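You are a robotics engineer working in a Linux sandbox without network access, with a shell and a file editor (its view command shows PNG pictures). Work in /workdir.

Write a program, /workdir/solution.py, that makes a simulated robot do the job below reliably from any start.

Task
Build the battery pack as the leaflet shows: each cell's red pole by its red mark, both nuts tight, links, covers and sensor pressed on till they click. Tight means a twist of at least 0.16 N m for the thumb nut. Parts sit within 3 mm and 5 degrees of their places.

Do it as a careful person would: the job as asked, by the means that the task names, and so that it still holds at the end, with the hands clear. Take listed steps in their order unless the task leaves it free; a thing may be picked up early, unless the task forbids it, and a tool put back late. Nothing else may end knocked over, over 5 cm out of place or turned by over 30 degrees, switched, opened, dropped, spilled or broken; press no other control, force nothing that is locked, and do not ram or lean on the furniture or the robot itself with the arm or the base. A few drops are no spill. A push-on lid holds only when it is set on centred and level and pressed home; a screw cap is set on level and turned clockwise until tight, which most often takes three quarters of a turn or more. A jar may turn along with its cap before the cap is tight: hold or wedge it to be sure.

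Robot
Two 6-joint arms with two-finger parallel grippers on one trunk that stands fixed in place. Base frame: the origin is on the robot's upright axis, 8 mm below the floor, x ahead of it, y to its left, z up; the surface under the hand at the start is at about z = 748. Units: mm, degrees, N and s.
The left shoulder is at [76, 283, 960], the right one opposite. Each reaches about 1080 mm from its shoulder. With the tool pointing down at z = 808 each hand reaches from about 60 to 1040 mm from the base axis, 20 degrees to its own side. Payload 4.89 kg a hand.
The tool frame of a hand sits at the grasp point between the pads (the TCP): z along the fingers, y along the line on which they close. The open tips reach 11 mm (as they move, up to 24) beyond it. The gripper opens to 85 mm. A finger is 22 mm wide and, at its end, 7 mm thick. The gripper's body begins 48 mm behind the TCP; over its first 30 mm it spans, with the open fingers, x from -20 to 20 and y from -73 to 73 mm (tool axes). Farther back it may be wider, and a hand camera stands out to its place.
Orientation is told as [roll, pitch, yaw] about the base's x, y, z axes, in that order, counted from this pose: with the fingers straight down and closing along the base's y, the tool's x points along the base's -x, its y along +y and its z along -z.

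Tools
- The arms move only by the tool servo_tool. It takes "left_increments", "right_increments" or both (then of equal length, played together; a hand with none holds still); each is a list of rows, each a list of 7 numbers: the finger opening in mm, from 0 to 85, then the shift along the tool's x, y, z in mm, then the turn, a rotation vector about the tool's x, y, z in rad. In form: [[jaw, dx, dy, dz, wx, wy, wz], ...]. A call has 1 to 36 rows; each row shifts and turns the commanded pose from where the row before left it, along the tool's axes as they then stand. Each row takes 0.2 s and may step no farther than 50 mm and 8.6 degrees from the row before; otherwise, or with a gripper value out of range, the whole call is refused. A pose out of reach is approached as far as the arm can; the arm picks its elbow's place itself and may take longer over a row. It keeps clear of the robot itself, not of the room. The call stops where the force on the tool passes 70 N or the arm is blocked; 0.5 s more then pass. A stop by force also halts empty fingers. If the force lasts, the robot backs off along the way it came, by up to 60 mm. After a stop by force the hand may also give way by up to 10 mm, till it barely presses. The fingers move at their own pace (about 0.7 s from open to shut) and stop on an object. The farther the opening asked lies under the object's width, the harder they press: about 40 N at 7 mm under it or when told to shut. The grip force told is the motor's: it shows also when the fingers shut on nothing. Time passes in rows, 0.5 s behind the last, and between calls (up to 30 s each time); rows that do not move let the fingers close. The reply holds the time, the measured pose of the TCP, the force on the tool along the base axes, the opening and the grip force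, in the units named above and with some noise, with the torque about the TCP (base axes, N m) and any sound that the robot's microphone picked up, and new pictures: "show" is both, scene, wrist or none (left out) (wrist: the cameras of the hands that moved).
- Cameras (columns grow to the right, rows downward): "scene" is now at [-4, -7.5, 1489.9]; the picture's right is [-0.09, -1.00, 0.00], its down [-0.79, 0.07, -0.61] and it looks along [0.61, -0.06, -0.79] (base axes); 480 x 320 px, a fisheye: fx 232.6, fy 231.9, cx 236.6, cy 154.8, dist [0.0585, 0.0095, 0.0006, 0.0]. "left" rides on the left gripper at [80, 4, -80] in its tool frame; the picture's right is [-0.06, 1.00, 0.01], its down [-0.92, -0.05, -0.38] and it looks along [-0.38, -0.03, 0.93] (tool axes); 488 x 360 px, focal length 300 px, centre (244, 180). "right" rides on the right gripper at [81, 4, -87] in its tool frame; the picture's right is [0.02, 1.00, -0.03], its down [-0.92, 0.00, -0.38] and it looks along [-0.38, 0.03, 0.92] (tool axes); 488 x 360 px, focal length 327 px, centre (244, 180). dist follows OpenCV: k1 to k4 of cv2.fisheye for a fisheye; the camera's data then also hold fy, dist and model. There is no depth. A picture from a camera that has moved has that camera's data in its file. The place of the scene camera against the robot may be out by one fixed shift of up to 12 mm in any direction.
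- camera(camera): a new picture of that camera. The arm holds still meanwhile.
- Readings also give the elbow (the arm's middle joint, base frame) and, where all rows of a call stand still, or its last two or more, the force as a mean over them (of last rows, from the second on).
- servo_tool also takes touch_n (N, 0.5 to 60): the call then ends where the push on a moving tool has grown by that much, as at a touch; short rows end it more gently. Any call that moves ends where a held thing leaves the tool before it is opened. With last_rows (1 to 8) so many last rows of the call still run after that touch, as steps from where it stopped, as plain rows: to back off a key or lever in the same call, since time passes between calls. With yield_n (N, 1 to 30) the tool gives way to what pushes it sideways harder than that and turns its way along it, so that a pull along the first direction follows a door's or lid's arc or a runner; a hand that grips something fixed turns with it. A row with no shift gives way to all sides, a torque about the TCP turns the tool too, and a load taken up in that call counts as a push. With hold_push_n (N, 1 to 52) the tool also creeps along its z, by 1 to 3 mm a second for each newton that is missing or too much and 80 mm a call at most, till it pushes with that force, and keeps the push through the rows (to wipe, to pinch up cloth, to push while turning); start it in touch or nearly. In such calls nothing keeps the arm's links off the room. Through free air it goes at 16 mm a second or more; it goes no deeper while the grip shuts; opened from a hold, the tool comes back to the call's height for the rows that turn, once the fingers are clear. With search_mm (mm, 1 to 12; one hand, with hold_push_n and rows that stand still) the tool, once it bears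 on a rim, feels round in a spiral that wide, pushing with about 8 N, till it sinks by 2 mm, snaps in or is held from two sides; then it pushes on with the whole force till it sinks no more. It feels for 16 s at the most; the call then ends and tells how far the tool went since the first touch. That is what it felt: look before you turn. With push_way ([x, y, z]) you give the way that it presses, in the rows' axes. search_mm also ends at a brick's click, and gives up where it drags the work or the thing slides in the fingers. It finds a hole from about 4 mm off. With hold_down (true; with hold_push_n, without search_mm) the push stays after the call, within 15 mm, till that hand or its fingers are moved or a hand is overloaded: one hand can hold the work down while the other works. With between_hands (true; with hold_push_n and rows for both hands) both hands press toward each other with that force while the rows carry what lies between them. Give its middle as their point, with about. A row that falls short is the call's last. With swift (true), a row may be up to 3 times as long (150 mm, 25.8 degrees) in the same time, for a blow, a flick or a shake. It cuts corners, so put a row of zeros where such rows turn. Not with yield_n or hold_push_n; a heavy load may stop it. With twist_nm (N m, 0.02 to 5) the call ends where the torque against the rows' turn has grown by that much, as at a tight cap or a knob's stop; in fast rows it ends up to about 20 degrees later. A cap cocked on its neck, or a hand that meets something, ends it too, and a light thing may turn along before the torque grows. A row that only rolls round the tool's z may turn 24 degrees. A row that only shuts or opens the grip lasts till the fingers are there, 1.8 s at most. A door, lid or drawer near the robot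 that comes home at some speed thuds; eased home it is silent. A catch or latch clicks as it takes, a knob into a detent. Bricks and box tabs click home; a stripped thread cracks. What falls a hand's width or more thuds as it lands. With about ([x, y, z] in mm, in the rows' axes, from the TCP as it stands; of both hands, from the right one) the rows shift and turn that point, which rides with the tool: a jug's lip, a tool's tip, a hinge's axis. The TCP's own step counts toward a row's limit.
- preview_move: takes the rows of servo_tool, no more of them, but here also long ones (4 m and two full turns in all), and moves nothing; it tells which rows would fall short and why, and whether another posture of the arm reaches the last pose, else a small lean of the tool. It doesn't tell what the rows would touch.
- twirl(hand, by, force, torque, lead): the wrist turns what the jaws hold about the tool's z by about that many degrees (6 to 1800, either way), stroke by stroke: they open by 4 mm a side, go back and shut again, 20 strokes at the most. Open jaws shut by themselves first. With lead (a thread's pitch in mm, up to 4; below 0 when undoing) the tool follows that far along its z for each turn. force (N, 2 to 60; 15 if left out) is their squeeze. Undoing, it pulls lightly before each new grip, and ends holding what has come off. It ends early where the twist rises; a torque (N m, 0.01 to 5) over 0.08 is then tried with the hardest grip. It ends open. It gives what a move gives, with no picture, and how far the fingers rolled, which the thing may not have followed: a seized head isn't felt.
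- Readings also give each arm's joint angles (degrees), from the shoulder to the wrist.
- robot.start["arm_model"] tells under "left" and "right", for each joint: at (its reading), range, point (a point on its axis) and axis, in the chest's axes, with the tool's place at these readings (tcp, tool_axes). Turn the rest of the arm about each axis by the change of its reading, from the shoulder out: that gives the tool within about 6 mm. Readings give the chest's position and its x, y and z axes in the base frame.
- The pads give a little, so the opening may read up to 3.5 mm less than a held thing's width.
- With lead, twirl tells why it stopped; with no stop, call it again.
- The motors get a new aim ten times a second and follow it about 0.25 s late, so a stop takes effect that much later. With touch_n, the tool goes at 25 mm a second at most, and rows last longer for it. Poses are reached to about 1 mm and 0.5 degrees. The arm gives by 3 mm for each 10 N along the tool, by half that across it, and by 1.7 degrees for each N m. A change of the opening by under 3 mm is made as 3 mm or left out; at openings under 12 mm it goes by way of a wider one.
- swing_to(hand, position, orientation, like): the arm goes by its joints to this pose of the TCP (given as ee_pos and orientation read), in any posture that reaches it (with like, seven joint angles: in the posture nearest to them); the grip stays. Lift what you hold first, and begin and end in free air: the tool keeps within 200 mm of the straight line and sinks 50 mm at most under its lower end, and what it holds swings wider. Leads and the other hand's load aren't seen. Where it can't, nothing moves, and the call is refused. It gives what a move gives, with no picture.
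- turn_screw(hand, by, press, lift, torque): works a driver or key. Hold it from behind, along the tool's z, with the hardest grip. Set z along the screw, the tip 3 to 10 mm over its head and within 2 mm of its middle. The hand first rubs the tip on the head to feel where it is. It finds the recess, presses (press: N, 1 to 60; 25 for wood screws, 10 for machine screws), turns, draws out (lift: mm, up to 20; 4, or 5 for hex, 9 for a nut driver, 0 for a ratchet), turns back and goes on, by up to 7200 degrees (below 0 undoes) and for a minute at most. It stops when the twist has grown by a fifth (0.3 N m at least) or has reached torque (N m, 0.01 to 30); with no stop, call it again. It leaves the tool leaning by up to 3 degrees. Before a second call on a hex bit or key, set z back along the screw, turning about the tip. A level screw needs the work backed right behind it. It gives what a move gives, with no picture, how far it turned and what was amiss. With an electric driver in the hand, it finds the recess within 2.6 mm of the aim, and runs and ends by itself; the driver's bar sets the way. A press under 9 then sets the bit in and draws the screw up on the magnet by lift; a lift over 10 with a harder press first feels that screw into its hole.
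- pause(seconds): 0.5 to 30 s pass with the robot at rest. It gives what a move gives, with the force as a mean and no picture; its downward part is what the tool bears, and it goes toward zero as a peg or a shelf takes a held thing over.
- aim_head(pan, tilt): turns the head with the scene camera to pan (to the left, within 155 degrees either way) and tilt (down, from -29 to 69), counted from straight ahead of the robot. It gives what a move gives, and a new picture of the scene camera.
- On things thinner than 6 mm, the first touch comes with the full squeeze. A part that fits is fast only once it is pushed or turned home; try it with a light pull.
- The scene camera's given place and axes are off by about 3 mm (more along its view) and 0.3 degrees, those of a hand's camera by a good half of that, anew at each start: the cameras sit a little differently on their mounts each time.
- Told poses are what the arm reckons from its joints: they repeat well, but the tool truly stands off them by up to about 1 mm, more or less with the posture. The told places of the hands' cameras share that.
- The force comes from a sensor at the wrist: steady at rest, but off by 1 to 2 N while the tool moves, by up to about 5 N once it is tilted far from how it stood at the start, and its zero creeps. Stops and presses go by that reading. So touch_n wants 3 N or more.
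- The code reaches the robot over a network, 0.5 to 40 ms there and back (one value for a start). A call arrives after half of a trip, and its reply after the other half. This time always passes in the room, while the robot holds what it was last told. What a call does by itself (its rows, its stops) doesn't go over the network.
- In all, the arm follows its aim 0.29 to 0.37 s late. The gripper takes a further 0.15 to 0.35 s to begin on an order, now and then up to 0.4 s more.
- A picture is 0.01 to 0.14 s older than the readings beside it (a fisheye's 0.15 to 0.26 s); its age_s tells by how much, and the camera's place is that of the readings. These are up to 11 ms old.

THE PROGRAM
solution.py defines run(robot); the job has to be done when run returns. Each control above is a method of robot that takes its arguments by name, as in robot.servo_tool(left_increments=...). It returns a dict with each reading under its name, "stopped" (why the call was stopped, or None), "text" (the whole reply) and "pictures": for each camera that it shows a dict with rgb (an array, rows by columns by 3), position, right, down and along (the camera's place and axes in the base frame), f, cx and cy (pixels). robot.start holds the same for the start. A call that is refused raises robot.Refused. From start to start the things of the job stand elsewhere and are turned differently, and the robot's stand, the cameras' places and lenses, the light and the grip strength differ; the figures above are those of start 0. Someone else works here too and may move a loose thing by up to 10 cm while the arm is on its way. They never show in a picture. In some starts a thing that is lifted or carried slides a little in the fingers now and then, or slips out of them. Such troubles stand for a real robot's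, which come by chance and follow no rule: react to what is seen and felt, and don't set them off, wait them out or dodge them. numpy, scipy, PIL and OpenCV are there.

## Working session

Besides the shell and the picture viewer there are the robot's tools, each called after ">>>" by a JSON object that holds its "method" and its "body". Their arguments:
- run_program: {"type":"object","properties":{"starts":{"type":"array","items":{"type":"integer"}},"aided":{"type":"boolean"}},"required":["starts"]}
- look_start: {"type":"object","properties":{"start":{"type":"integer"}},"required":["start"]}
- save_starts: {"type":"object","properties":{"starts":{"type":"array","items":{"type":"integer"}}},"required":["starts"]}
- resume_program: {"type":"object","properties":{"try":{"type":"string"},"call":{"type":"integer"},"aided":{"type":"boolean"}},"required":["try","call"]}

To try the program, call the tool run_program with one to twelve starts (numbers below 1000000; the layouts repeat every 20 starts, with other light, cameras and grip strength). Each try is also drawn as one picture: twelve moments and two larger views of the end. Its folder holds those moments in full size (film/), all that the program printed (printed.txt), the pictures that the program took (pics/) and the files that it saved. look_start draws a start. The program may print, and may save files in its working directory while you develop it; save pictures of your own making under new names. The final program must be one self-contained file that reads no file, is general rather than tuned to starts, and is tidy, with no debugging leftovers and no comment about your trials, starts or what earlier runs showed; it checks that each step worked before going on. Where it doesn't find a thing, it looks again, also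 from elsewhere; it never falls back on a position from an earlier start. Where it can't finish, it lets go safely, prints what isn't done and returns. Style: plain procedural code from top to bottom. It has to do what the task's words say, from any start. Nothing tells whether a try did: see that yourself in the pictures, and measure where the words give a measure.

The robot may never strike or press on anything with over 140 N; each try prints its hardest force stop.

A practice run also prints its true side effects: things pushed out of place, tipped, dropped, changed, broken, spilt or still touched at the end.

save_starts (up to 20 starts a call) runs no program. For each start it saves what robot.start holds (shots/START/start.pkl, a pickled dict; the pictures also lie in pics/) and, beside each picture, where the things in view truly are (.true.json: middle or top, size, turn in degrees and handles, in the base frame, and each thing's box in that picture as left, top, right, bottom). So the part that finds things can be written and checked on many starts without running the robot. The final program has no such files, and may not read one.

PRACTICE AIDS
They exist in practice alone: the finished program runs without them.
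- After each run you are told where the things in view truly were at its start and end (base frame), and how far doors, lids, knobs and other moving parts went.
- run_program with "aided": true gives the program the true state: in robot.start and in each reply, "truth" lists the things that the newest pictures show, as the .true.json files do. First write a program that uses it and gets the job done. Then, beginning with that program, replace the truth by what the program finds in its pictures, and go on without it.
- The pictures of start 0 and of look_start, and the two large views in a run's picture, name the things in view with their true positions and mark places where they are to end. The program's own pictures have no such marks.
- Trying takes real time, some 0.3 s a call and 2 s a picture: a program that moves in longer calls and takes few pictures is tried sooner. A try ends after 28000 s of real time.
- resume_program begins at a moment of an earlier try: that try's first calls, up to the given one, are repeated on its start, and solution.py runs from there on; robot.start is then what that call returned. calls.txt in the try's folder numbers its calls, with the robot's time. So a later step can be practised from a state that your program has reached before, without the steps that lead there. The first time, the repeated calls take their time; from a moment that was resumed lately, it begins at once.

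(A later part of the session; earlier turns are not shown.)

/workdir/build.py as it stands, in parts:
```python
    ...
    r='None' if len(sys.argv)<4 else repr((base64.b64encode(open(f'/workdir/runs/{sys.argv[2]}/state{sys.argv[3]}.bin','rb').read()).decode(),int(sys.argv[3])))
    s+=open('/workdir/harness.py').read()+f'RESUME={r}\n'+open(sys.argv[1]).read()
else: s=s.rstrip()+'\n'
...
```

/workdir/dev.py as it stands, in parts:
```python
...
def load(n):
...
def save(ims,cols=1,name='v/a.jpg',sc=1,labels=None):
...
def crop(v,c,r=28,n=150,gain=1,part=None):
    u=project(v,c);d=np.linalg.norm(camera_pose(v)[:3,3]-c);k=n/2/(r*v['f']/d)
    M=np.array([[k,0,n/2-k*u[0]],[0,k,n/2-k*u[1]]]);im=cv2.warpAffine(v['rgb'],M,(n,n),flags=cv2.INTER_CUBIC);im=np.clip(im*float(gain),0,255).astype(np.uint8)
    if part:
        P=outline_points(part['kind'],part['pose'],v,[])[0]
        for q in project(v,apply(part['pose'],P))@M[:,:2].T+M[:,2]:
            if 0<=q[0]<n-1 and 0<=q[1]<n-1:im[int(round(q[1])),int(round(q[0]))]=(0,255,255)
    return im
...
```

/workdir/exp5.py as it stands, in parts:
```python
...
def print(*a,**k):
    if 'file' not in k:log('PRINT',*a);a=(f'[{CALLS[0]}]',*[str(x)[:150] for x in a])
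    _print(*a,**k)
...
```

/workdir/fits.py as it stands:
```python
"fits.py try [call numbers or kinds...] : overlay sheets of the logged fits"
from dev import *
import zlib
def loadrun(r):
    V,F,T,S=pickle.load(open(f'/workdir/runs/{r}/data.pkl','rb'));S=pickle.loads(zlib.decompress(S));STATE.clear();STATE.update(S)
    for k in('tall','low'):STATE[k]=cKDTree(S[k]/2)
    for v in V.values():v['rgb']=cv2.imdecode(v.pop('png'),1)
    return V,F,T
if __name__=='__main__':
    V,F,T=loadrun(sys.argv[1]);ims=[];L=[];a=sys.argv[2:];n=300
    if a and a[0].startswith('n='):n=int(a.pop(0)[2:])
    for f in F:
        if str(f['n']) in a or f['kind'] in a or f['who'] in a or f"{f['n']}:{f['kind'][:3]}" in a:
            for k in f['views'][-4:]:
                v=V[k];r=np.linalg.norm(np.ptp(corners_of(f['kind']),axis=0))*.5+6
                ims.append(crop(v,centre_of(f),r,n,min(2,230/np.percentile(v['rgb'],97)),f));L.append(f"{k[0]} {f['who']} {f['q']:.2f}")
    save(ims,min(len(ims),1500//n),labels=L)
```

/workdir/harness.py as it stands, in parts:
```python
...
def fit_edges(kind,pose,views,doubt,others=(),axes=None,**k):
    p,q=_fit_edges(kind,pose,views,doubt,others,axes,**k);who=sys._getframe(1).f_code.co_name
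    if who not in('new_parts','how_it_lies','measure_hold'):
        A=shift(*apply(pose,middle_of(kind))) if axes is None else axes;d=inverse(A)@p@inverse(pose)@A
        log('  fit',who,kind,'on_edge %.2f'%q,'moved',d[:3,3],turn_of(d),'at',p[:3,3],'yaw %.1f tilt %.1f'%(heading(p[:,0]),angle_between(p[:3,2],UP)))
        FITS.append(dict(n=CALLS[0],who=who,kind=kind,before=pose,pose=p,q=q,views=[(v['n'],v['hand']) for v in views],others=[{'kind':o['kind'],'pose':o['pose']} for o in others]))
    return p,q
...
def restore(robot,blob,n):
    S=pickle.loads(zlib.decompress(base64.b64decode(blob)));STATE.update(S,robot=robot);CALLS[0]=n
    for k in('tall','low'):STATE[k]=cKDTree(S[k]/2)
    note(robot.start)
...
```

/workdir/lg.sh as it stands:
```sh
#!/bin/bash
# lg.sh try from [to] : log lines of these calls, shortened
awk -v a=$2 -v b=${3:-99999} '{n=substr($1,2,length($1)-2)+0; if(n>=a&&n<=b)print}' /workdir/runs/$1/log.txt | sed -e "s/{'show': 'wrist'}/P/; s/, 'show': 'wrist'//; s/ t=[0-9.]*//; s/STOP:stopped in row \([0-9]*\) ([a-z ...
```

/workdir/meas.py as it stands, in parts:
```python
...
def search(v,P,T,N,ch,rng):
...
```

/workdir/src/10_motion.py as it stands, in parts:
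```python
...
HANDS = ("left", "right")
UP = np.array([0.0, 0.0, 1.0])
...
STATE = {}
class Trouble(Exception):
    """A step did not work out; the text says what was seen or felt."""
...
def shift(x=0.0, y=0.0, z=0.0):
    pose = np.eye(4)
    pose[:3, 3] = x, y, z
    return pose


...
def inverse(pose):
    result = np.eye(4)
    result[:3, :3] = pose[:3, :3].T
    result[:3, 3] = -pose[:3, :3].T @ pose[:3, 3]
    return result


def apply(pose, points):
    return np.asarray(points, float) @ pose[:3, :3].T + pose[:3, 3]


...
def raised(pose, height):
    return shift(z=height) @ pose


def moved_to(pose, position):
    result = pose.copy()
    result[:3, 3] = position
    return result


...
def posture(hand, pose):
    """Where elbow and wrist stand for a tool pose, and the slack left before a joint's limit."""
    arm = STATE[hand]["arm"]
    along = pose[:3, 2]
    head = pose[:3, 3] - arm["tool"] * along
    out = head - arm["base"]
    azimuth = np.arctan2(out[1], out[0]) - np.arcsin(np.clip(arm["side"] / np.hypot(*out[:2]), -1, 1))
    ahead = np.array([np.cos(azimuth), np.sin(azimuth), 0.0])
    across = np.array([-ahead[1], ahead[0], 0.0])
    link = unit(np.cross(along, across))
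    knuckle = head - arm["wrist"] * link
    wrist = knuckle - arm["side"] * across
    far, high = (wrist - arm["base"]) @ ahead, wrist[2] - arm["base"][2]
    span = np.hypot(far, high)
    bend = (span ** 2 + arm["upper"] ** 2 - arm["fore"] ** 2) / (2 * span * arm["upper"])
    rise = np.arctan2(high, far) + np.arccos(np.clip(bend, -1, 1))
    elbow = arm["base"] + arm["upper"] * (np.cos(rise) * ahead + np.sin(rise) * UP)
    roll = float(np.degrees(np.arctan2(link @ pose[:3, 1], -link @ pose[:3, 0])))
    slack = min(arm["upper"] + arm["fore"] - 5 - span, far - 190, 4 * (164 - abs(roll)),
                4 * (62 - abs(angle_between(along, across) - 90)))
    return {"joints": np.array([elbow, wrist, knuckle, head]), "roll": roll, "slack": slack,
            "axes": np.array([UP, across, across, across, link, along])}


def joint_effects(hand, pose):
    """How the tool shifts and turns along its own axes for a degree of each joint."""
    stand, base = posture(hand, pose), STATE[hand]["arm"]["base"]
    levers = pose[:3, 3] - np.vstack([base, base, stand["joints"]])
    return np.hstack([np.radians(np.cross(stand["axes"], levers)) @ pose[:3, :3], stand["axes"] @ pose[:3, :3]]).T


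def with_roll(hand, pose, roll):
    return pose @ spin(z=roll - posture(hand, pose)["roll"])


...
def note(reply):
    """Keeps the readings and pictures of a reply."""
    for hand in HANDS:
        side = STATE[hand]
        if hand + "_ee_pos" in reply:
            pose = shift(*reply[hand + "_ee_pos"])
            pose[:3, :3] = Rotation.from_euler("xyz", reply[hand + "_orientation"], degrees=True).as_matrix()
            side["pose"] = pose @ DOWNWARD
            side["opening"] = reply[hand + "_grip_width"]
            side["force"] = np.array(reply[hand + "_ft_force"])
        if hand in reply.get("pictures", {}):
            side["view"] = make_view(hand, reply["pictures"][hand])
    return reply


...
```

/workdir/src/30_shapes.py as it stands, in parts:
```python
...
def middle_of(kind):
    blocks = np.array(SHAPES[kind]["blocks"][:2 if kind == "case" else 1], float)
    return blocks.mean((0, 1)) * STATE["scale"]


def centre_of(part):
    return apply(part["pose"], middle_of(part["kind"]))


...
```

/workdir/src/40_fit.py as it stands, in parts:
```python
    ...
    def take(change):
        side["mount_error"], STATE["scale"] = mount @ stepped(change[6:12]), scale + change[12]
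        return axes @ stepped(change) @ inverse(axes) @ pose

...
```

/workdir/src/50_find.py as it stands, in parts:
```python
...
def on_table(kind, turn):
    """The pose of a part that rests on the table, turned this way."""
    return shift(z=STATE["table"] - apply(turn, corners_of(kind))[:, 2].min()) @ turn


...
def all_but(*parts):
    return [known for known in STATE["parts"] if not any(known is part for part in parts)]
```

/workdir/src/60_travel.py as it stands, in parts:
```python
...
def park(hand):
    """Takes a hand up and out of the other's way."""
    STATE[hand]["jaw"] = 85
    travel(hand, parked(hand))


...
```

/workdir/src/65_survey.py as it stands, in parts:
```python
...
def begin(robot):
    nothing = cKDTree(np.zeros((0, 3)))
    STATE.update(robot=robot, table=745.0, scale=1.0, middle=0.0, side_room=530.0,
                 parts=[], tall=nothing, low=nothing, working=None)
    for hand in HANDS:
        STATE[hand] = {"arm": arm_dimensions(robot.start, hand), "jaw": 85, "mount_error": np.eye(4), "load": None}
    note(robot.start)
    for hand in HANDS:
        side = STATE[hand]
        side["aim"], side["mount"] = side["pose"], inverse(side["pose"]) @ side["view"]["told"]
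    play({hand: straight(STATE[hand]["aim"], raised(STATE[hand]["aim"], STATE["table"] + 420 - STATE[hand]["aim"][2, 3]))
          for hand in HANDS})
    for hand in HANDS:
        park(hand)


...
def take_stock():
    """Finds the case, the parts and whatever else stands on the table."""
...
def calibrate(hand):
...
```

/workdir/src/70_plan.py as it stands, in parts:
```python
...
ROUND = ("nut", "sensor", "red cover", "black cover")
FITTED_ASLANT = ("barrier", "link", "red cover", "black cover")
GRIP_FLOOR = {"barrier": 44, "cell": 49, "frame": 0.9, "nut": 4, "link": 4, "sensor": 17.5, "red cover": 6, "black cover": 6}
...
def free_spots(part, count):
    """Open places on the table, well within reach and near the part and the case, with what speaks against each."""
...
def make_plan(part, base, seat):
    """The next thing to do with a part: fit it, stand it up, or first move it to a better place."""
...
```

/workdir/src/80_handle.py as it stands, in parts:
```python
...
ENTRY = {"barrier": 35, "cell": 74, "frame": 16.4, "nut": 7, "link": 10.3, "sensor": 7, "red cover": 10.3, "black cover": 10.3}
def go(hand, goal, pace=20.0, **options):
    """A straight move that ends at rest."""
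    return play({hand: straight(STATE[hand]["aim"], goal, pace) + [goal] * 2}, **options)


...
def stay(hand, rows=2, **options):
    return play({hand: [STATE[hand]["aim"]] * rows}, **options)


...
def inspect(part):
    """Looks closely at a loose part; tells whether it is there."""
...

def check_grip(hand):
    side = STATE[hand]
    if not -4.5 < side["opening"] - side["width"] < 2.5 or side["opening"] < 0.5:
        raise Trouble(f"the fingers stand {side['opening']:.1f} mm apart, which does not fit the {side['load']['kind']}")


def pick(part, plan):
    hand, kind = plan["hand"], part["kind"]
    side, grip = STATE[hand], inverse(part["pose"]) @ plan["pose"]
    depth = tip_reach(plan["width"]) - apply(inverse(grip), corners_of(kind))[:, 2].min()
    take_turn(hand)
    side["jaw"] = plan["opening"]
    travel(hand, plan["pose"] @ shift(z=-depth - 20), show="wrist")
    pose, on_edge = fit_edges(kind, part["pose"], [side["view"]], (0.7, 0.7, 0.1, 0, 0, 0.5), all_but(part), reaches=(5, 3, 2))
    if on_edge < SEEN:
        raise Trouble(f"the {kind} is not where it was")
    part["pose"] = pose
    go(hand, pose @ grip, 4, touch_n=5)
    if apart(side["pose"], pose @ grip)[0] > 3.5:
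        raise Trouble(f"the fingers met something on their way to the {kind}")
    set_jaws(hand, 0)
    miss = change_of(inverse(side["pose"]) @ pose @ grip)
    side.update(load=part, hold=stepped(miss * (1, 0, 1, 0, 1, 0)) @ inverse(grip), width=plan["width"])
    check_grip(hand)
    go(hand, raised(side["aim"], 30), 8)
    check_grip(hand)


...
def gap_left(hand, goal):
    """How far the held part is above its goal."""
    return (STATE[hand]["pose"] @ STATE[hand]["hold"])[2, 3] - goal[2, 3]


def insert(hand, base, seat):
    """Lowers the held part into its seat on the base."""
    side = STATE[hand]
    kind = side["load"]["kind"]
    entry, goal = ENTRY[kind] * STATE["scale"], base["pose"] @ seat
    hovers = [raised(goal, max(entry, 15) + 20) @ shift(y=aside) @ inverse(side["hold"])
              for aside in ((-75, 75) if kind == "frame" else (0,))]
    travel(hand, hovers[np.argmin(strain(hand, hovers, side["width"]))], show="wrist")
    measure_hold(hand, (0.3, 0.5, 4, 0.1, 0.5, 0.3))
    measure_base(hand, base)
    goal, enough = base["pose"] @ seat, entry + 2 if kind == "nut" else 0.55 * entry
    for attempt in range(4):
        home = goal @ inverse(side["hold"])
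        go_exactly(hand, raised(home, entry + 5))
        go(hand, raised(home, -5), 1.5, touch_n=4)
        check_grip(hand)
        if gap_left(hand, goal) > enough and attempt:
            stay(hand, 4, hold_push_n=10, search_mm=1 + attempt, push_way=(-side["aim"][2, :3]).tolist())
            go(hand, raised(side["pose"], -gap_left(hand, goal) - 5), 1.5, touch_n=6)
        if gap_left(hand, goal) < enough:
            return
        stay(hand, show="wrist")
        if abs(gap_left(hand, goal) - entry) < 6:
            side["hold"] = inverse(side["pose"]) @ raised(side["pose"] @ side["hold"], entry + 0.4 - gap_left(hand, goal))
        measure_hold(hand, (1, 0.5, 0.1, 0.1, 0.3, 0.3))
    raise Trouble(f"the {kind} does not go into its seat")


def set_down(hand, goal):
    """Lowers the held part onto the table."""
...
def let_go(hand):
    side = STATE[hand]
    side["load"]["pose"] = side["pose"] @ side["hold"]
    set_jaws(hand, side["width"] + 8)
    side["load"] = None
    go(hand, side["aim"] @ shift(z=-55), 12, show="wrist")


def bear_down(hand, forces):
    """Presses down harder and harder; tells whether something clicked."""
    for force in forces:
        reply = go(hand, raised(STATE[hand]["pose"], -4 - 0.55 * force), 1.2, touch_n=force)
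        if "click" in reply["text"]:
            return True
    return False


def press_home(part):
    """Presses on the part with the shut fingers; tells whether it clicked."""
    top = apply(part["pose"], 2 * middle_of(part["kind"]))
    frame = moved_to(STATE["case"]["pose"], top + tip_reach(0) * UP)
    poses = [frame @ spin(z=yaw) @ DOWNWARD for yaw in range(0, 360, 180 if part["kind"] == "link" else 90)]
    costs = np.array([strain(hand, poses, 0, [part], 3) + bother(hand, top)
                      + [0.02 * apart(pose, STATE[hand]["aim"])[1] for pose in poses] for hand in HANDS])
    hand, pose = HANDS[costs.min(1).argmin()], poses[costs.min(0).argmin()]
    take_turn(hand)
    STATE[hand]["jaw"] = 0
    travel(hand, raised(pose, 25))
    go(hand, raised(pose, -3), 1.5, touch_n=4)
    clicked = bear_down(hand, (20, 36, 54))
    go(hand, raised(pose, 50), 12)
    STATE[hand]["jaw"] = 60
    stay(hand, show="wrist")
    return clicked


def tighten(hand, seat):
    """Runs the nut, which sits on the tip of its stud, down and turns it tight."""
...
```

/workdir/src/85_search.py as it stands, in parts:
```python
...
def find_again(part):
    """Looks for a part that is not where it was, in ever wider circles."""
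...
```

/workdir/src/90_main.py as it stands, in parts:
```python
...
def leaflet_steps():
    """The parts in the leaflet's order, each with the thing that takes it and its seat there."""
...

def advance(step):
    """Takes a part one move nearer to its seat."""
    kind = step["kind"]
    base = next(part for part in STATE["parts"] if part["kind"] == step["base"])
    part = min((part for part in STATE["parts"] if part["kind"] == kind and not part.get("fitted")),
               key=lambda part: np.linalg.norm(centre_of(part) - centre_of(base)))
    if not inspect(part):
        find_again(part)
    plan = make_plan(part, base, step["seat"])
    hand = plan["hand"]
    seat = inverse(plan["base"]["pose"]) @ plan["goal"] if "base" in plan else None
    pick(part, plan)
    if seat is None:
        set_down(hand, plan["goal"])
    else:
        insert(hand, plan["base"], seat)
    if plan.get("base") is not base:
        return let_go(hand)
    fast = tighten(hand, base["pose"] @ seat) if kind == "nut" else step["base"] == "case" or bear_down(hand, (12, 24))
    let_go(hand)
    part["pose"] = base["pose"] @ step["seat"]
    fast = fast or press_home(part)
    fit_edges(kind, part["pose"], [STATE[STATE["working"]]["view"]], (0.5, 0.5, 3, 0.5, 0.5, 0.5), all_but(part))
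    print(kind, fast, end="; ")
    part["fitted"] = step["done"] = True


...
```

```bash
cd /workdir; grep -h "fit advance" runs/022_start14/log.txt runs/022_start2/log.txt | sed 's/  */ /g' | cut -c1-120; grep -h -o "heard: [a-z ,]*" runs/*/log.txt | sort | uniq -c; W=200 ./lg.sh 022_start1 54 64
```

```text
[52] fit advance barrier on_edge 0.63 moved [-0.04 -0.03 -0.13] [ 0.4 -0.07 -0.16] at [ 626.85 -104.64 755.85] yaw -97.2
[64] fit advance barrier on_edge 0.62 moved [-0.09 0.05 -0.78] [ 0.31 -0.1 -0.02] at [ 623.14 -134.08 755.19] yaw -97.0 
[78] fit advance barrier on_edge 0.73 moved [-0.05 0.47 0.71] [ 0.61 -0.19 -0.06] at [ 619.64 -163.18 756.64] yaw -97.1 
[92] fit advance cell on_edge 0.70 moved [-0.06 0.54 0.01] [-0.55 -0.06 -0.04] at [628.71 -90.16 751.12] yaw -97.2 tilt 
[107] fit advance cell on_edge 0.74 moved [-0.32 0.07 -0.04] [ 0.01 -0.15 -0.02] at [ 621.39 -149.28 751.12] yaw -97.2 t
[119] fit advance cell on_edge 0.76 moved [ 0.04 0.32 -0.15] [-0.3 0.06 -0.04] at [ 625.28 -119.75 750.93] yaw 82.9 tilt
[134] fit advance cell on_edge 0.61 moved [-0.36 0.13 0.14] [-0.15 -0.23 -0.11] at [ 617.93 -179.08 751.22] yaw 82.7 til
[149] fit advance frame on_edge 0.92 moved [ 0.4 0.37 -0.3 ] [0.02 0.25 0.04] at [ 622.63 -134.4 820.65] yaw -97.1 tilt 
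[170] fit advance nut on_edge 0.91 moved [ 0.25 -0.1 -0.57] [0. 0.01 0. ] at [632.3 -59.96 826.1 ] yaw -97.1 tilt 0.0
[189] fit advance nut on_edge 0.85 moved [ 0.2 -0.58 0.08] [ 0.03 0.01 -0. ] at [ 614.3 -209.78 826.84] yaw -96.8 tilt 0
[226] fit advance link on_edge 0.91 moved [0.35 0.16 0.5 ] [-0.03 0.04 0.01] at [ 641.7 -106.62 827.26] yaw -96.9 tilt 0
[248] fit advance link on_edge 0.90 moved [0.64 0.1 0.55] [-0.03 0.06 0.11] at [ 634.65 -165.2 827.38] yaw -96.9 tilt 0.
[274] fit advance link on_edge 0.91 moved [-0.25 0.24 -0.04] [-0.04 -0.04 0.06] at [ 608.94 -131.74 827.18] yaw -97.0 ti
[315] fit advance sensor on_edge 0.39 moved [-0.14 0.24 5.27] [-0.02 -0.03 0. ] at [ 638.58 -135.21 832.36] yaw -97.1 ti
[341] fit advance red cover on_edge 0.75 moved [-0.03 0.05 -1.34] [-0.01 -0.01 -0. ] at [ 603.96 -176.11 825.94] yaw -97
[364] fit advance black cover on_edge 0.47 moved [-0.17 -0.09 -0.55] [0.01 0.07 0. ] at [614.48 -87.53 826.59] yaw -97.0
[50] fit advance barrier on_edge 0.72 moved [-0.02 -0.27 0.31] [ 0.1 -0.05 -0.02] at [635.5 24.57 756.36] yaw -84.3 tilt
[62] fit advance barrier on_edge 0.76 moved [ 0.11 -0.06 -1.12] [ 0.01 0.2 -0.06] at [638.62 -7.48 754.82] yaw -84.4 til
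[73] fit advance barrier on_edge 0.72 moved [-0.11 -0.04 0.17] [ 0.07 -0.12 -0.19] at [641.78 -39.03 755.96] yaw -84.5 t
[87] fit advance cell on_edge 0.79 moved [-0.13 0.67 -0.7 ] [-0.59 -0.07 -0.01] at [633.96 40.6 750.05] yaw -84.4 tilt 0
[103] fit advance cell on_edge 0.76 moved [-0.27 0.42 -0.26] [-0.27 -0.06 0.14] at [640.26 -22.84 750.47] yaw -84.2 tilt
[115] fit advance cell on_edge 0.76 moved [0.13 0.23 0.07] [-0.25 0.02 -0.21] at [637.09 9.22 750.81] yaw 95.5 tilt 0.3
[130] fit advance cell on_edge 0.58 moved [0.28 0.28 0.16] [-0.34 0.18 -0.31] at [643.72 -54.13 750.91] yaw 95.4 tilt 0.
[143] fit advance frame on_edge 0.87 moved [0.81 0.31 1.65] [-0.18 0.35 -0.05] at [640.11 -5.6 827.1 ] yaw -84.1 tilt 0.
[165] fit advance nut on_edge 0.89 moved [-1.79 -1.24 0.5 ] [ 0.15 -0.15 0. ] at [630.31 73.67 832.79] yaw -84.1 tilt 0.
[187] fit advance nut on_edge 0.86 moved [0.14 0.5 0.54] [-0.04 0.05 -0.01] at [647.9 -86.83 833.19] yaw -84.1 tilt 0.1
[223] fit advance link on_edge 0.93 moved [0.02 0.21 0.54] [-0.02 0.01 -0.02] at [652.48 27.2 833.8 ] yaw -83.9 tilt 0.0
[263] fit advance link on_edge 0.87 moved [-0.09 -0.36 1.8 ] [ 0.03 -0.03 -0.18] at [659.42 -36.28 834.95] yaw -83.9 til
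[297] fit advance link on_edge 0.91 moved [-0.1 0.13 -0.26] [-0.04 -0.01 -0.11] at [624.53 -8.28 832.97] yaw -84.0 tilt 
      7 heard: snap
      3 heard: snap 
[54] advance>pick>travel l 27 P [735.3,289.7,837.2] F [0.5,0.5,0.2] T [-0.06,0.06,0.02] w 19.2 0.0 
[54] fit pick barrier on_edge 0.46 moved [-0.23 0.16 -0. ] [-0. 0. -0.26] at [735.3 295.69 733.19] yaw -86.6 tilt 3.3
[55] advance>pick l 12 {'touch_n': 5} [735.2,291.7,799.2] F [0.5,0.2,0.3] T [-0.03,0.06,0.01] w 19.2 0.0 
[56] pick>set_jaws l 2 [735.4,288.7,799.3] F [1.2,-7.3,-0.4] T [-0.62,-0.04,0.03] w 3.2 69.3 
[57] advance>pick l 6 [735.3,291.4,829.4] F [0.6,1.0,-0.6] T [-0.14,0.07,0.0] w 3.2 68.1 
[58] advance>insert>travel l 24 P [648.1,6.7,854.0] F [-0.2,0.8,-0.9] T [-0.1,-0.04,0.01] w 3.2 68.4 
[58] PRINT barrier: the left hand did not get where it was sent: None
[59] build>free_hands l 13 [647.5,6.7,894.1] F [0.6,0.9,-0.3] T [-0.11,0.09,-0.01] w 3.2 68.3 
[60] free_hands>set_down>travel l 14 P [519.1,-35.7,826.1] F [0.7,0.3,-0.1] T [-0.02,0.09,0.01] w 3.2 68.7 
[60] fit hold barrier on_edge 0.82 moved [-0.05 0.17 2.98 -0.02 -0.62 -0.03] at [519.85 -34.5 756.78]
[61] free_hands>set_down l 8 {'touch_n': 4} [519.7,-35.7,806.2] F [0.3,0.1,-0.3] T [-0.01,0.03,0.0] w 3.2 68.8 
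[62] free_hands>set_down l 15 {'touch_n': 3} [519.6,-35.7,798.7] F [0.6,0.9,0.8] T [-0.12,0.07,0.01] w 3.2 68.5 TOUCH 11
[63] let_go>set_jaws l 2 [519.6,-35.7,798.7] F [0.7,0.8,0.6] T [-0.11,0.09,0.01] w 10.8 0.0 
[64] free_hands>let_go l 7 P [520.1,-36.8,854.1] F [0.8,0.2,0.0] T [-0.01,0.09,0.0] w 10.8 0.0 
[64] === snapshot barrier
```

```bash
cd /workdir && python - <<'E'
import re
def sub(f,a,b):
    s=open(f).read();assert s.count(a)==1,(f,a,s.count(a));open(f,'w').write(s.replace(a,b))
f='src/10_motion.py'
s=open(f).read();i=s.index('def joint_effects');j=s.index('def with_roll');open(f,'w').write(s[:i]+s[j:])
sub(f,''', "slack": slack,
            "axes": np.array([UP, across, across, across, link, along])}''',', "slack": slack}')
sub(f,'''    """Keeps the readings and pictures of a reply."""
''','''    """Keeps the readings, sounds and pictures of a reply."""
    STATE["clicked"] |= any(sound in str(reply.get("heard")) for sound in ("snap", "click"))
''')
sub('src/65_survey.py','working=None)','working=None, clicked=False)')
f='src/80_handle.py'
sub(f,'def pick(part, plan):\n','def take(part, plan):\n    """Brings the fingers round the part, after a last look, and shuts them."""\n')
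sub(f,'''    check_grip(hand)
    go(hand, raised(side["aim"], 30), 8)
    check_grip(hand)
''','''    check_grip(hand)


def lift(hand):
    side = STATE[hand]
    stopped = go(hand, raised(side["aim"], 30), 5, touch_n=9 if side["load"]["kind"] in LAID_IN else 5)["stopped"]
    check_grip(hand)
    if stopped:
        let_go(hand)
        raise Trouble("it does not come free")
''')
sub(f,'''        check_grip(hand)
        if gap_left(hand, goal) > enough and attempt:''','''        check_grip(hand)
        if gap_left(hand, goal) > enough and attempt and not STATE["clicked"]:''')
sub(f,'''        if gap_left(hand, goal) < enough:
''','''        if gap_left(hand, goal) < enough or STATE["clicked"]:
''')
sub(f,'''base["pose"] @ seat, entry + 2 if kind == "nut" else 0.55 * entry''','''base["pose"] @ seat, entered_below(kind)''')
sub(f,'def insert(hand','''def entered_below(kind):
    """The height over its seat under which a part is known to have found the way in."""
    return ENTRY[kind] * STATE["scale"] * (1.3 if kind == "nut" else 0.55)


def insert(hand''')
sub(f,'''    """Presses down harder and harder; tells whether something clicked."""
    for force in forces:
        reply = go(hand, raised(STATE[hand]["pose"], -4 - 0.55 * force), 1.2, touch_n=force)
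        if "click" in reply["text"]:
            return True
    return False
''','''    """Presses down harder and harder till the click comes."""
    for force in forces:
        if not STATE["clicked"]:
            go(hand, raised(STATE[hand]["pose"], -4 - 0.55 * force), 1.2, touch_n=force)
''')
sub(f,'''    """Presses on the part with the shut fingers; tells whether it clicked."""''','''    """Presses on the part with the shut fingers."""''')
sub(f,'''    clicked = bear_down(hand, (20, 36, 54))
    go(hand, raised(pose, 50), 12)
    STATE[hand]["jaw"] = 60
    stay(hand, show="wrist")
    return clicked
''','''    bear_down(hand, (25, 40, 54))
    go(hand, raised(pose, 50), 12)
''')
sub('src/70_plan.py','FITTED_ASLANT =','LAID_IN = ("barrier", "cell", "frame")\nFITTED_ASLANT =')
f='src/90_main.py'
s=open(f).read();s=s[:s.index('def advance')]+'''def in_seat(part, seat, height):
    """Whether the part stands square over its seat, and less than this high above it."""
    kind, local = part["kind"], inverse(seat) @ part["pose"]
    offset = apply(local, middle_of(kind)) - middle_of(kind)
    upright = abs(local[2, 2]) if kind == "barrier" else local[2, 2]
    along = 1 if kind in ROUND else abs(local[0, 0]) if kind in ("barrier", "link") else local[0, 0]
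    return np.hypot(*offset[:2]) < 3 and -4 < offset[2] < height and min(upright, along) > 0.99


def fasten(hand, seat):
    """Screws or presses the held part home, as its kind needs, and lets go; tells whether it is fast."""
    part = STATE[hand]["load"]
    fast = tighten(hand, seat) if part["kind"] == "nut" else part["kind"] in LAID_IN
    if part["kind"] in LAID_IN + ("nut",):
        let_go(hand)
        return fast
    bear_down(hand, (12, 24, 36))
    let_go(hand)
    if not STATE["clicked"]:
        press_home(part)
    return STATE["clicked"]


def advance(step):
    """Takes a part one move nearer to its seat; tells whether it is in for good."""
    kind = step["kind"]
    base = next(part for part in STATE["parts"] if part["kind"] == step["base"])
    if "part" not in step:
        step["part"] = min((part for part in STATE["parts"] if part["kind"] == kind and not part.get("fitted")),
                           key=lambda part: np.linalg.norm(centre_of(part) - centre_of(base)))
    part = step["part"]
    if not inspect(part):
        find_again(part)
    if (kind in LAID_IN or step["fast"] or STATE["clicked"]) and in_seat(part, base["pose"] @ step["seat"], 2.5):
        return True
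    plan = make_plan(part, base, step["seat"])
    hand = plan["hand"]
    take(part, plan)
    if not in_seat(part, base["pose"] @ step["seat"], entered_below(kind)):
        lift(hand)
        if "base" in plan:
            insert(hand, plan["base"], inverse(plan["base"]["pose"]) @ plan["goal"])
        else:
            set_down(hand, plan["goal"])
        if plan.get("base") is not base:
            let_go(hand)
            return False
    seat = base["pose"] @ step["seat"]
    step["fast"] = fasten(hand, seat)
    part["pose"], on_edge = fit_edges(kind, seat, [STATE[hand]["view"]], (0.5, 0.5, 3, 0.5, 0.5, 0.5), all_but(part))
    return STATE["clicked"] or step["fast"] and on_edge > 0.45 and in_seat(part, seat, 2.5)


def free_hands():
    """After some trouble: puts down what a hand still holds, and gets clear."""
    for hand in HANDS:
        side, part = STATE[hand], STATE[hand]["load"]
        if part and side["opening"] > max(0.5, side["width"] - 4.5):
            go(hand, raised(side["aim"], 40), 4)
            pose = side["pose"] @ side["hold"]
            goal = on_table(part["kind"], moved_to(pose, 0))
            set_down(hand, shift(*free_spots(part, 1)[0][0][:2]) @ goal)
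            let_go(hand)
        elif part:
            part["pose"] = side["pose"] @ side["hold"]
            part["pose"][2, 3] = STATE["table"]
            side["load"] = None
            go(hand, raised(side["aim"], 60), 12)


def build():
    for step in STATE["steps"]:
        STATE["clicked"] = step["fast"] = False
        for _ in range(7):
            if not step["done"]:
                try:
                    free_hands()
                    step["done"] = advance(step)
                except Trouble as trouble:
                    print(f"{step['kind']}: {trouble}")
        if not step["done"]:
            raise Trouble("giving up")
        base = next(part for part in STATE["parts"] if part["kind"] == step["base"])
        step["part"].update(fitted=True, pose=step["part"]["pose"] if step["kind"] == "frame" else base["pose"] @ step["seat"])


def run(robot):
    begin(robot)
    take_stock()
    for hand in HANDS[::-1]:
        calibrate(hand)
    STATE["steps"] = leaflet_steps()
    build()
    park(STATE["working"])
    print("done")
'''
open(f,'w').write(s)
sub('harness.py',"STATE.update(S,robot=robot)","STATE.update({'clicked':False},**S,robot=robot) if 'clicked' not in S else STATE.update(S,robot=robot)")
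open('ed.py','w').write('''def sub(f,a,b):
    s=open(f).read();assert s.count(a)==1,(f,a[:60],s.count(a));open(f,'w').write(s.replace(a,b))
import glob,re
def where(name):
    for f in sorted(glob.glob('/workdir/src/*.py')):
        s=open(f).read();m=re.search(r'^def '+name+r'\\(.*?(?=^\\S|\\Z)',s,re.S|re.M)
        if m:return f,s,m
    raise KeyError(name)
def put(code,name=None):
    "replace the function `name` (default: last def in code) by code"
    name=name or re.findall(r'^def (\\w+)',code,re.M)[-1];f,s,m=where(name)
    open(f,'w').write(s[:m.start()]+(code.strip()+'\\n\\n\\n' if code.strip() else '')+s[m.end():])
def rep(a,b):
    fs=[f for f in glob.glob('/workdir/src/*.py') if a in open(f).read()];assert len(fs)==1,(a[:60],fs);sub(fs[0],a,b)
if __name__=='__main__':
    import sys
    for n in sys.argv[1:]:print(where(n)[2].group().rstrip()+'\\n')
''')
E
python build.py exp5.py
```

```text
(no output)
```

>>> {"method": "run_program", "body": {"starts": [0,1,3,4,5,19], "aided": true}}

```text
start 0: the program ran to its end; ended at 1245 s after 274 calls; force stops 0; side effects: none; picture: runs/024_start0/film.png
truly, at the start (base frame, mm): prismatic cell middle [713.0, 130.0, 793.0], turned -71.0 degrees; prismatic cell middle [473.0, 89.0, 793.0], turned -116.0 degrees; prismatic cell middle [702.0, 271.0, 793.0], turned 66.0 degrees; prismatic cell middle [607.0, 364.0, 793.0], turned 93.0 degrees; heat barrier middle [773.0, 305.0, 783.0], turned -86.0 degrees; heat barrier middle [776.0, 261.0, 783.0], turned -86.0 degrees; heat barrier middle [779.0, 217.0, 783.0], turned -86.0 degrees; top frame middle [581.0, -174.0, 751.0], turned -105.0 degrees; thumb nut middle [679.0, -181.0, 755.0], turned -115.0 degrees; thumb nut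 middle [782.0, -239.0, 755.0], turned 26.0 degrees; cell link middle [771.0, -99.0, 755.0], turned -91.0 degrees; cell link middle [834.0, -200.0, 755.0], turned 140.0 degrees; cell link middle [911.0, -336.0, 755.0], turned 111.0 degrees; pole cover middle [807.0, -370.0, 756.0], turned 135.0 degrees; temperature sensor middle [868.0, -28.0, 754.0], turned -58.0 degrees; paper towel roll middle [638.0, -437.0, 863.0], turned -131.0 degrees
truly, at the end (base frame, mm): prismatic cell middle [687.0, 22.0, 797.0], turned -86.0 degrees; prismatic cell middle [691.0, -41.0, 797.0], turned -86.0 degrees; prismatic cell middle [689.0, -9.0, 797.0], turned 94.0 degrees; prismatic cell middle [722.0, 192.0, 791.0], turned 96.0 degrees; heat barrier middle [692.0, -57.0, 789.0], turned -86.0 degrees; heat barrier middle [690.0, -25.0, 789.0], turned -86.0 degrees; heat barrier middle [688.0, 6.0, 789.0], turned -86.0 degrees; top frame middle [581.0, -174.0, 751.0], turned -105.0 degrees; thumb nut middle [679.0, -181.0, 755.0], turned -115.0 degrees; thumb nut middle [782.0, -239.0, 755.0], turned 26.0 degrees; cell link middle [834.0, -200.0, 755.0], turned 140.0 degrees; cell link middle [911.0, -336.0, 755.0], turned 111.0 degrees; pole cover middle [807.0, -370.0, 756.0], turned 135.0 degrees; temperature sensor middle [868.0, -28.0, 754.0], turned -58.0 degrees; pack case middle [690.0, -25.0, 793.0], turned -86.0 degrees; leaflet middle [1046.0, 2.0, 878.0], turned -77.0 degrees
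[124] cell: stopped in row 15 (left hand): the held thing left the tool; the commanded pose is now the measured one
[150] cell: the cell is not to be seen
[175] cell: the cell is not to be seen
[201] cell: the cell is not to be seen
[235] cell: the cell is not to be seen
[248] cell: the cell is not to be seen
[274] cell: the cell is not to be seen
[274] giving up

start 1: the program ran to its end; ended at 666 s after 178 calls; force stops 0; side effects: none; picture: runs/024_start1/film.png
truly, at the start (base frame, mm): prismatic cell middle [495.0, 101.0, 773.0], turned 120.0 degrees; prismatic cell middle [640.0, 245.0, 773.0], turned -154.0 degrees; prismatic cell middle [574.0, 218.0, 773.0], turned 62.0 degrees; prismatic cell middle [719.0, 415.0, 773.0], turned 102.0 degrees; heat barrier middle [733.0, 331.0, 764.0], turned -86.0 degrees; heat barrier middle [736.0, 291.0, 764.0], turned -86.0 degrees; heat barrier middle [738.0, 247.0, 764.0], turned -86.0 degrees; top frame middle [565.0, -300.0, 733.0], turned -78.0 degrees; thumb nut middle [756.0, -153.0, 737.0], turned -56.0 degrees; thumb nut middle [719.0, -288.0, 737.0], turned 11.0 degrees; cell link middle [814.0, -352.0, 737.0], turned -131.0 degrees; cell link middle [869.0, -129.0, 737.0], turned -56.0 degrees; cell link middle [824.0, -273.0, 737.0], turned -45.0 degrees; pole cover middle [733.0, -74.0, 738.0], turned -62.0 degrees; pole cover middle [734.0, -196.0, 738.0], turned -57.0 degrees; temperature sensor middle [765.0, 41.0, 736.0], turned -179.0 degrees
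truly, at the end (base frame, mm): prismatic cell middle [645.0, 50.0, 777.0], turned -86.0 degrees; prismatic cell middle [647.0, 20.0, 777.0], turned 93.0 degrees; prismatic cell middle [649.0, -10.0, 777.0], turned -87.0 degrees; prismatic cell middle [651.0, -40.0, 777.0], turned 93.0 degrees; heat barrier middle [650.0, -25.0, 770.0], turned -87.0 degrees; heat barrier middle [648.0, 5.0, 770.0], turned -86.0 degrees; heat barrier middle [646.0, 34.0, 770.0], turned -87.0 degrees; top frame middle [575.0, 6.0, 733.0], turned -88.0 degrees; cell link middle [869.0, -129.0, 737.0], turned -56.0 degrees; pole cover middle [733.0, -74.0, 738.0], turned -62.0 degrees; pole cover middle [734.0, -196.0, 738.0], turned -57.0 degrees; temperature sensor middle [765.0, 41.0, 736.0], turned -179.0 degrees; pack case middle [648.0, 5.0, 773.0], turned -86.0 degrees; leaflet middle [1003.0, 68.0, 854.0], turned -76.0 degrees
[151] frame: the fingers stand 31.6 mm apart, which does not fit the frame
[160] frame: the right hand met something
[170] frame: no hand gets at the frame
[172] frame: no hand gets at the frame
[174] frame: no hand gets at the frame
[176] frame: no hand gets at the frame
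[178] frame: no hand gets at the frame
[178] giving up

start 3: the program ran to its end; ended at 2059 s after 477 calls; force stops 1, the hardest at 84 N; side effects: none; picture: runs/024_start3/film.png
truly, at the start (base frame, mm): prismatic cell middle [476.0, 239.0, 783.0], turned -113.0 degrees; prismatic cell middle [544.0, 334.0, 783.0], turned -29.0 degrees; prismatic cell middle [430.0, 351.0, 783.0], turned 39.0 degrees; prismatic cell middle [520.0, 463.0, 783.0], turned -114.0 degrees; heat barrier middle [650.0, 440.0, 774.0], turned -86.0 degrees; heat barrier middle [653.0, 396.0, 774.0], turned -86.0 degrees; heat barrier middle [657.0, 353.0, 774.0], turned -86.0 degrees; top frame middle [488.0, -120.0, 742.0], turned -71.0 degrees; thumb nut middle [677.0, -55.0, 746.0], turned 144.0 degrees; thumb nut middle [822.0, -126.0, 746.0], turned -26.0 degrees; cell link middle [776.0, 52.0, 746.0], turned -94.0 degrees; cell link middle [753.0, -92.0, 746.0], turned -159.0 degrees; cell link middle [665.0, -134.0, 746.0], turned -166.0 degrees; pole cover middle [750.0, -174.0, 747.0], turned -163.0 degrees; pole cover middle [797.0, -228.0, 747.0], turned 28.0 degrees; temperature sensor middle [624.0, -28.0, 745.0], turned -96.0 degrees
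truly, at the end (base frame, mm): prismatic cell middle [570.0, 95.0, 787.0], turned -86.0 degrees; prismatic cell middle [568.0, 125.0, 787.0], turned 94.0 degrees; prismatic cell middle [573.0, 64.0, 787.0], turned 94.0 degrees; heat barrier middle [572.0, 79.0, 780.0], turned -86.0 degrees; heat barrier middle [570.0, 110.0, 780.0], turned -86.0 degrees; heat barrier middle [568.0, 141.0, 780.0], turned -86.0 degrees; top frame middle [569.0, 110.0, 819.0], turned -86.0 degrees; thumb nut middle [575.0, 32.0, 829.0], turned -96.0 degrees; cell link middle [582.0, 142.0, 831.0], turned 94.0 degrees; cell link middle [554.0, 109.0, 831.0], turned 94.0 degrees; cell link middle [586.0, 81.0, 831.0], turned 94.0 degrees; pole cover middle [557.0, 63.0, 832.0], turned -150.0 degrees; temperature sensor middle [584.0, 111.0, 831.0], turned -49.0 degrees; paper towel roll middle [576.0, -359.0, 854.0], turned 46.0 degrees
[131] cell: stopped in row 16 (left hand): the held thing left the tool; the commanded pose is now the measured one
[202] frame: the frame does not go into its seat
[204] frame: stopped in row 9 (right hand): the force on the tool passed its limit at 84 N (the readings are from after the stop); the commanded pose is now
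[477] done

start 4: the program ran to its end; ended at 673 s after 174 calls; force stops 1, the hardest at 70 N; side effects: none; picture: runs/024_start4/film.png
truly, at the start (base frame, mm): prismatic cell middle [622.0, 100.0, 785.0], turned 111.0 degrees; prismatic cell middle [722.0, 60.0, 785.0], turned 172.0 degrees; prismatic cell middle [611.0, 217.0, 785.0], turned -71.0 degrees; prismatic cell middle [686.0, 388.0, 785.0], turned 50.0 degrees; heat barrier middle [819.0, 198.0, 776.0], turned -95.0 degrees; heat barrier middle [815.0, 155.0, 776.0], turned -95.0 degrees; heat barrier middle [811.0, 114.0, 776.0], turned -95.0 degrees; top frame middle [547.0, -280.0, 745.0], turned -107.0 degrees; thumb nut middle [693.0, -256.0, 749.0], turned -115.0 degrees; thumb nut middle [798.0, -278.0, 749.0], turned 130.0 degrees; cell link middle [864.0, -286.0, 749.0], turned 23.0 degrees; cell link middle [869.0, -380.0, 749.0], turned -5.0 degrees; cell link middle [790.0, -502.0, 749.0], turned -107.0 degrees; pole cover middle [750.0, -424.0, 750.0], turned 102.0 degrees; pole cover middle [893.0, -434.0, 750.0], turned 60.0 degrees; temperature sensor middle [859.0, -87.0, 748.0], turned 25.0 degrees
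truly, at the end (base frame, mm): prismatic cell middle [622.0, 100.0, 785.0], turned 111.0 degrees; prismatic cell middle [722.0, 60.0, 785.0], turned 172.0 degrees; prismatic cell middle [611.0, 217.0, 785.0], turned -71.0 degrees; heat barrier middle [560.0, -113.0, 744.0], turned -45.0 degrees; heat barrier middle [685.0, -113.0, 782.0], turned -95.0 degrees; heat barrier middle [687.0, -84.0, 782.0], turned -95.0 degrees; top frame middle [547.0, -280.0, 745.0], turned -107.0 degrees; thumb nut middle [693.0, -256.0, 749.0], turned -115.0 degrees; thumb nut middle [798.0, -278.0, 749.0], turned 130.0 degrees; cell link middle [864.0, -286.0, 749.0], turned 23.0 degrees; cell link middle [869.0, -380.0, 749.0], turned -5.0 degrees; cell link middle [790.0, -502.0, 749.0], turned -107.0 degrees; pole cover middle [750.0, -424.0, 750.0], turned 102.0 degrees; pole cover middle [893.0, -434.0, 750.0], turned 60.0 degrees; temperature sensor middle [859.0, -87.0, 748.0], turned 25.0 degrees; pack case middle [684.0, -113.0, 785.0], turned -95.0 degrees
[77] barrier: it does not come free
[114] barrier: the barrier does not go into its seat
[133] barrier: the fingers stand 0.0 mm apart, which does not fit the barrier
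[145] barrier: the fingers stand 0.0 mm apart, which does not fit the barrier
[151] barrier: the fingers stand 11.2 mm apart, which does not fit the barrier
[174] giving up

start 5: the program ran to its end; ended at 1521 s after 324 calls; force stops 0; side effects: none; picture: runs/024_start5/film.png
truly, at the start (base frame, mm): prismatic cell middle [701.0, 141.0, 774.0], turned 110.0 degrees; prismatic cell middle [531.0, 391.0, 774.0], turned -114.0 degrees; prismatic cell middle [527.0, 314.0, 774.0], turned 58.0 degrees; prismatic cell middle [572.0, 459.0, 774.0], turned -153.0 degrees; heat barrier middle [696.0, 374.0, 765.0], turned -86.0 degrees; heat barrier middle [699.0, 331.0, 765.0], turned -86.0 degrees; heat barrier middle [702.0, 288.0, 765.0], turned -86.0 degrees; top frame middle [501.0, -127.0, 733.0], turned -66.0 degrees; thumb nut middle [601.0, -129.0, 738.0], turned -45.0 degrees; thumb nut middle [799.0, -245.0, 738.0], turned -153.0 degrees; cell link middle [766.0, -71.0, 737.0], turned 74.0 degrees; cell link middle [832.0, -97.0, 737.0], turned -110.0 degrees; cell link middle [743.0, -182.0, 737.0], turned -76.0 degrees; pole cover middle [727.0, -129.0, 738.0], turned 166.0 degrees; pole cover middle [762.0, -272.0, 738.0], turned -149.0 degrees; temperature sensor middle [794.0, -9.0, 736.0], turned -99.0 degrees
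truly, at the end (base frame, mm): prismatic cell middle [611.0, 91.0, 778.0], turned -86.0 degrees; prismatic cell middle [612.0, 60.0, 778.0], turned 94.0 degrees; prismatic cell middle [615.0, 30.0, 778.0], turned -86.0 degrees; prismatic cell middle [617.0, -1.0, 778.0], turned 94.0 degrees; heat barrier middle [616.0, 14.0, 771.0], turned -86.0 degrees; heat barrier middle [613.0, 45.0, 771.0], turned -86.0 degrees; heat barrier middle [611.0, 75.0, 771.0], turned -86.0 degrees; top frame middle [614.0, 45.0, 810.0], turned -86.0 degrees; thumb nut middle [608.0, 122.0, 820.0], turned 161.0 degrees; thumb nut middle [618.0, -32.0, 820.0], turned -17.0 degrees; cell link middle [627.0, 77.0, 821.0], turned -86.0 degrees; cell link middle [631.0, 16.0, 821.0], turned 93.0 degrees; cell link middle [599.0, 44.0, 821.0], turned 94.0 degrees; pole cover middle [596.0, 90.0, 823.0], turned -176.0 degrees; pole cover middle [602.0, -1.0, 823.0], turned -173.0 degrees; temperature sensor middle [629.0, 46.0, 821.0], turned -163.0 degrees
[324] done

start 19: the program ran to its end; ended at 921 s after 197 calls; force stops 5, the hardest at 110 N; side effects: pk frame is still touched; pk nut1 is still touched; picture: runs/024_start19/film.png
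truly, at the start (base frame, mm): prismatic cell middle [495.0, 183.0, 780.0], turned -77.0 degrees; prismatic cell middle [565.0, 261.0, 780.0], turned 137.0 degrees; prismatic cell middle [334.0, 169.0, 780.0], turned -114.0 degrees; prismatic cell middle [567.0, 343.0, 780.0], turned -71.0 degrees; heat barrier middle [679.0, 223.0, 770.0], turned -93.0 degrees; heat barrier middle [677.0, 180.0, 770.0], turned -93.0 degrees; heat barrier middle [674.0, 137.0, 770.0], turned -93.0 degrees; top frame middle [419.0, -314.0, 739.0], turned -83.0 degrees; thumb nut middle [745.0, -220.0, 743.0], turned 18.0 degrees; thumb nut middle [602.0, -458.0, 743.0], turned -50.0 degrees; cell link middle [739.0, -86.0, 742.0], turned 87.0 degrees; cell link middle [622.0, -229.0, 742.0], turned -166.0 degrees; cell link middle [683.0, -458.0, 742.0], turned -89.0 degrees; pole cover middle [682.0, -215.0, 743.0], turned 43.0 degrees; pole cover middle [686.0, -377.0, 743.0], turned 170.0 degrees; temperature sensor middle [673.0, -85.0, 741.0], turned 74.0 degrees
truly, at the end (base frame, mm): prismatic cell middle [527.0, -63.0, 783.0], turned 156.0 degrees; prismatic cell middle [500.0, -51.0, 783.0], turned -24.0 degrees; prismatic cell middle [471.0, -38.0, 783.0], turned 156.0 degrees; prismatic cell middle [444.0, -25.0, 783.0], turned -24.0 degrees; heat barrier middle [457.0, -32.0, 776.0], turned 156.0 degrees; heat barrier middle [485.0, -44.0, 776.0], turned 156.0 degrees; heat barrier middle [513.0, -56.0, 776.0], turned 156.0 degrees; top frame middle [485.0, -44.0, 815.0], turned 156.0 degrees; thumb nut middle [556.0, -75.0, 825.0], turned 27.0 degrees; thumb nut middle [423.0, 3.0, 826.0], turned 97.0 degrees; cell link middle [622.0, -229.0, 742.0], turned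 -166.0 degrees; cell link middle [683.0, -458.0, 742.0], turned -89.0 degrees; pole cover middle [682.0, -215.0, 743.0], turned 43.0 degrees; pack case middle [485.0, -44.0, 780.0], turned 156.0 degrees; water bottle middle [468.0, 502.0, 831.0], turned 73.0 degrees
[187] nut: the case is not where it was
[189] nut: stopped in row 11 (right hand): the force on the tool passed its limit at 75 N (the readings are from after the stop); the commanded pose is now 
[191] nut: stopped in row 7 (right hand): the force on the tool passed its limit at 102 N (the readings are from after the stop); the commanded pose is now 
[193] nut: stopped in row 7 (right hand): the force on the tool passed its limit at 110 N (the readings are from after the stop); the commanded pose is now 
[195] nut: stopped in row 6 (right hand): the force on the tool passed its limit at 76 N (the readings are from after the stop); the commanded pose is now t
[197] nut: stopped in row 7 (right hand): the force on the tool passed its limit at 84 N (the readings are from after the stop); the commanded pose is now t
[197] giving up
```

```bash
cd /workdir; export OMP_NUM_THREADS=1; W=170 ./lg.sh 024_start0 119 125; W=170 ./lg.sh 024_start3 128 132; cat > vw.py <<'E'
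"vw.py try x y z r n calls... : crops round a point"
from fits import *
V,F,T=loadrun(sys.argv[1]);p=np.array(sys.argv[2:5],float);r=float(sys.argv[5]);n=int(sys.argv[6])
ks=[k for k in V if str(k[0]) in sys.argv[7:]]
save([crop(V[k],p,r,n,min(2,230/np.percentile(V[k]['rgb'],97))) for k in ks],min(len(ks),1500//n),labels=[str(k[0]) for k in ks])
E
cat > tt.py <<'E'
"tt.py try name [from to] : true track of things"
import pickle,sys
T=pickle.load(open(f'/workdir/runs/{sys.argv[1]}/data.pkl','rb'))[2];a,b=map(int,(sys.argv[3:5] or (0,9999)));seen=[]
for n,ts in T:
    for t in ts:
        k=[*t['centre'],t.get('yaw',0),t.get('tilt',0)]
        if sys.argv[2] in t['name'] and not any(max(abs(u-v) for u,v in zip(k,s))<.6 for s in seen):
            seen.append(k)
            if a<=n<=b:print(n,t['name'],k)
E
python tt.py 024_start0 prism 115 140; python tt.py 024_start3 prism 125 140;python vw.py 024_start0 722 192 780 110 360 126 127 128 129
```

```text
[119] look_round>look_from>travel l 22 P [607.2,362.3,887.0] F [0.3,0.1,-0.4] T [0.01,0.03,0.04] w 85.2 0.0 
[119] fit inspect cell on_edge 0.72 moved [-0.93 0.04 0.39] [ 0.06 -0.22 0.73] at [607.76 363.8 748.13] yaw 93.0 tilt 0.2
[119] plan cell left lean 0 cost 1 case [693.04 -72.14 752.14]
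[120] advance>take>travel l 27 P [606.8,363.7,877.8] F [-0.6,0.5,0.0] T [-0.08,-0.12,0.02] w 69.2 0.2 
[120] fit take cell on_edge 0.79 moved [-0.02 -0.1 0. ] [0. 0. 0.08] at [607.74 363.71 748.13] yaw 93.1 tilt 0.2
[121] advance>take l 18 {'touch_n': 5} [607.0,363.6,817.4] F [-0.5,-0.6,0.2] T [0.11,-0.08,0.03] w 69.2 0.0 
[122] take>set_jaws l 2 [607.0,363.5,817.5] F [0.4,0.0,0.3] T [0.06,-0.07,0.04] w 53.2 39.3 
[123] advance>lift l 9 {'touch_n': 9} [607.0,363.5,847.4] F [-0.3,-0.2,-2.2] T [0.02,-0.06,0.01] w 53.2 39.3 
[124] advance>insert>travel l 29 P [651.4,138.2,945.8] F [-0.1,0.1,0.3] T [-0.02,-0.02,0.02] w 0.0 10.8 STOP:stopped in row 15 (left hand): the held thing left the tool; 
[124] PRINT cell: stopped in row 15 (left hand): the held thing left the tool; the commanded pose is now the measured one
[125] build>free_hands l 8 [651.4,138.5,1005.8] F [-0.3,0.0,0.3] T [0.01,-0.05,0.01] w 0.0 31.6 
[125] === snapshot cell
[128] advance>take l 18 {'touch_n': 5} [519.2,462.9,807.2] F [-0.9,0.2,0.4] T [-0.03,-0.13,-0.02] w 68.5 0.0 
[129] take>set_jaws l 2 [519.1,462.9,807.5] F [-1.2,0.2,0.1] T [0.0,-0.16,-0.01] w 52.0 63.1 
[130] advance>lift l 9 {'touch_n': 9} [519.1,462.9,837.1] F [-0.4,0.3,-1.8] T [-0.04,-0.05,-0.02] w 52.0 63.1 
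[131] advance>insert>travel l 36 [535.3,342.1,934.0] F [-0.7,0.5,-0.4] T [-0.07,-0.08,-0.02] w 12.5 1.9 STOP:stopped in row 16 (left hand): the held thing left the tool; 
[131] PRINT cell: stopped in row 16 (left hand): the held thing left the tool; the commanded pose is now the measured one
[132] build>free_hands l 7 [535.2,342.0,994.2] F [-0.8,-0.1,-0.6] T [0.02,-0.12,-0.02] w 0.0 38.4 
[132] === snapshot cell
115 prismatic cell [689.0, -10.0, 797.0, 94.0, 1]
116 prismatic cell [689.0, -9.0, 797.0, 94.0, 0]
123 prismatic cell [607.0, 364.0, 823.0, 93.0, 0]
124 prismatic cell [721.0, 189.0, 793.0, 98.0, 60]
125 prismatic cell [722.0, 192.0, 791.0, 96.0, 64]
129 prismatic cell [519.0, 463.0, 783.0, -114.0, 0]
130 prismatic cell [519.0, 463.0, 813.0, -114.0, 0]
131 prismatic cell [530.0, 368.0, 784.0, -151.0, 4]
132 prismatic cell [533.0, 369.0, 783.0, -151.0, 0]
```

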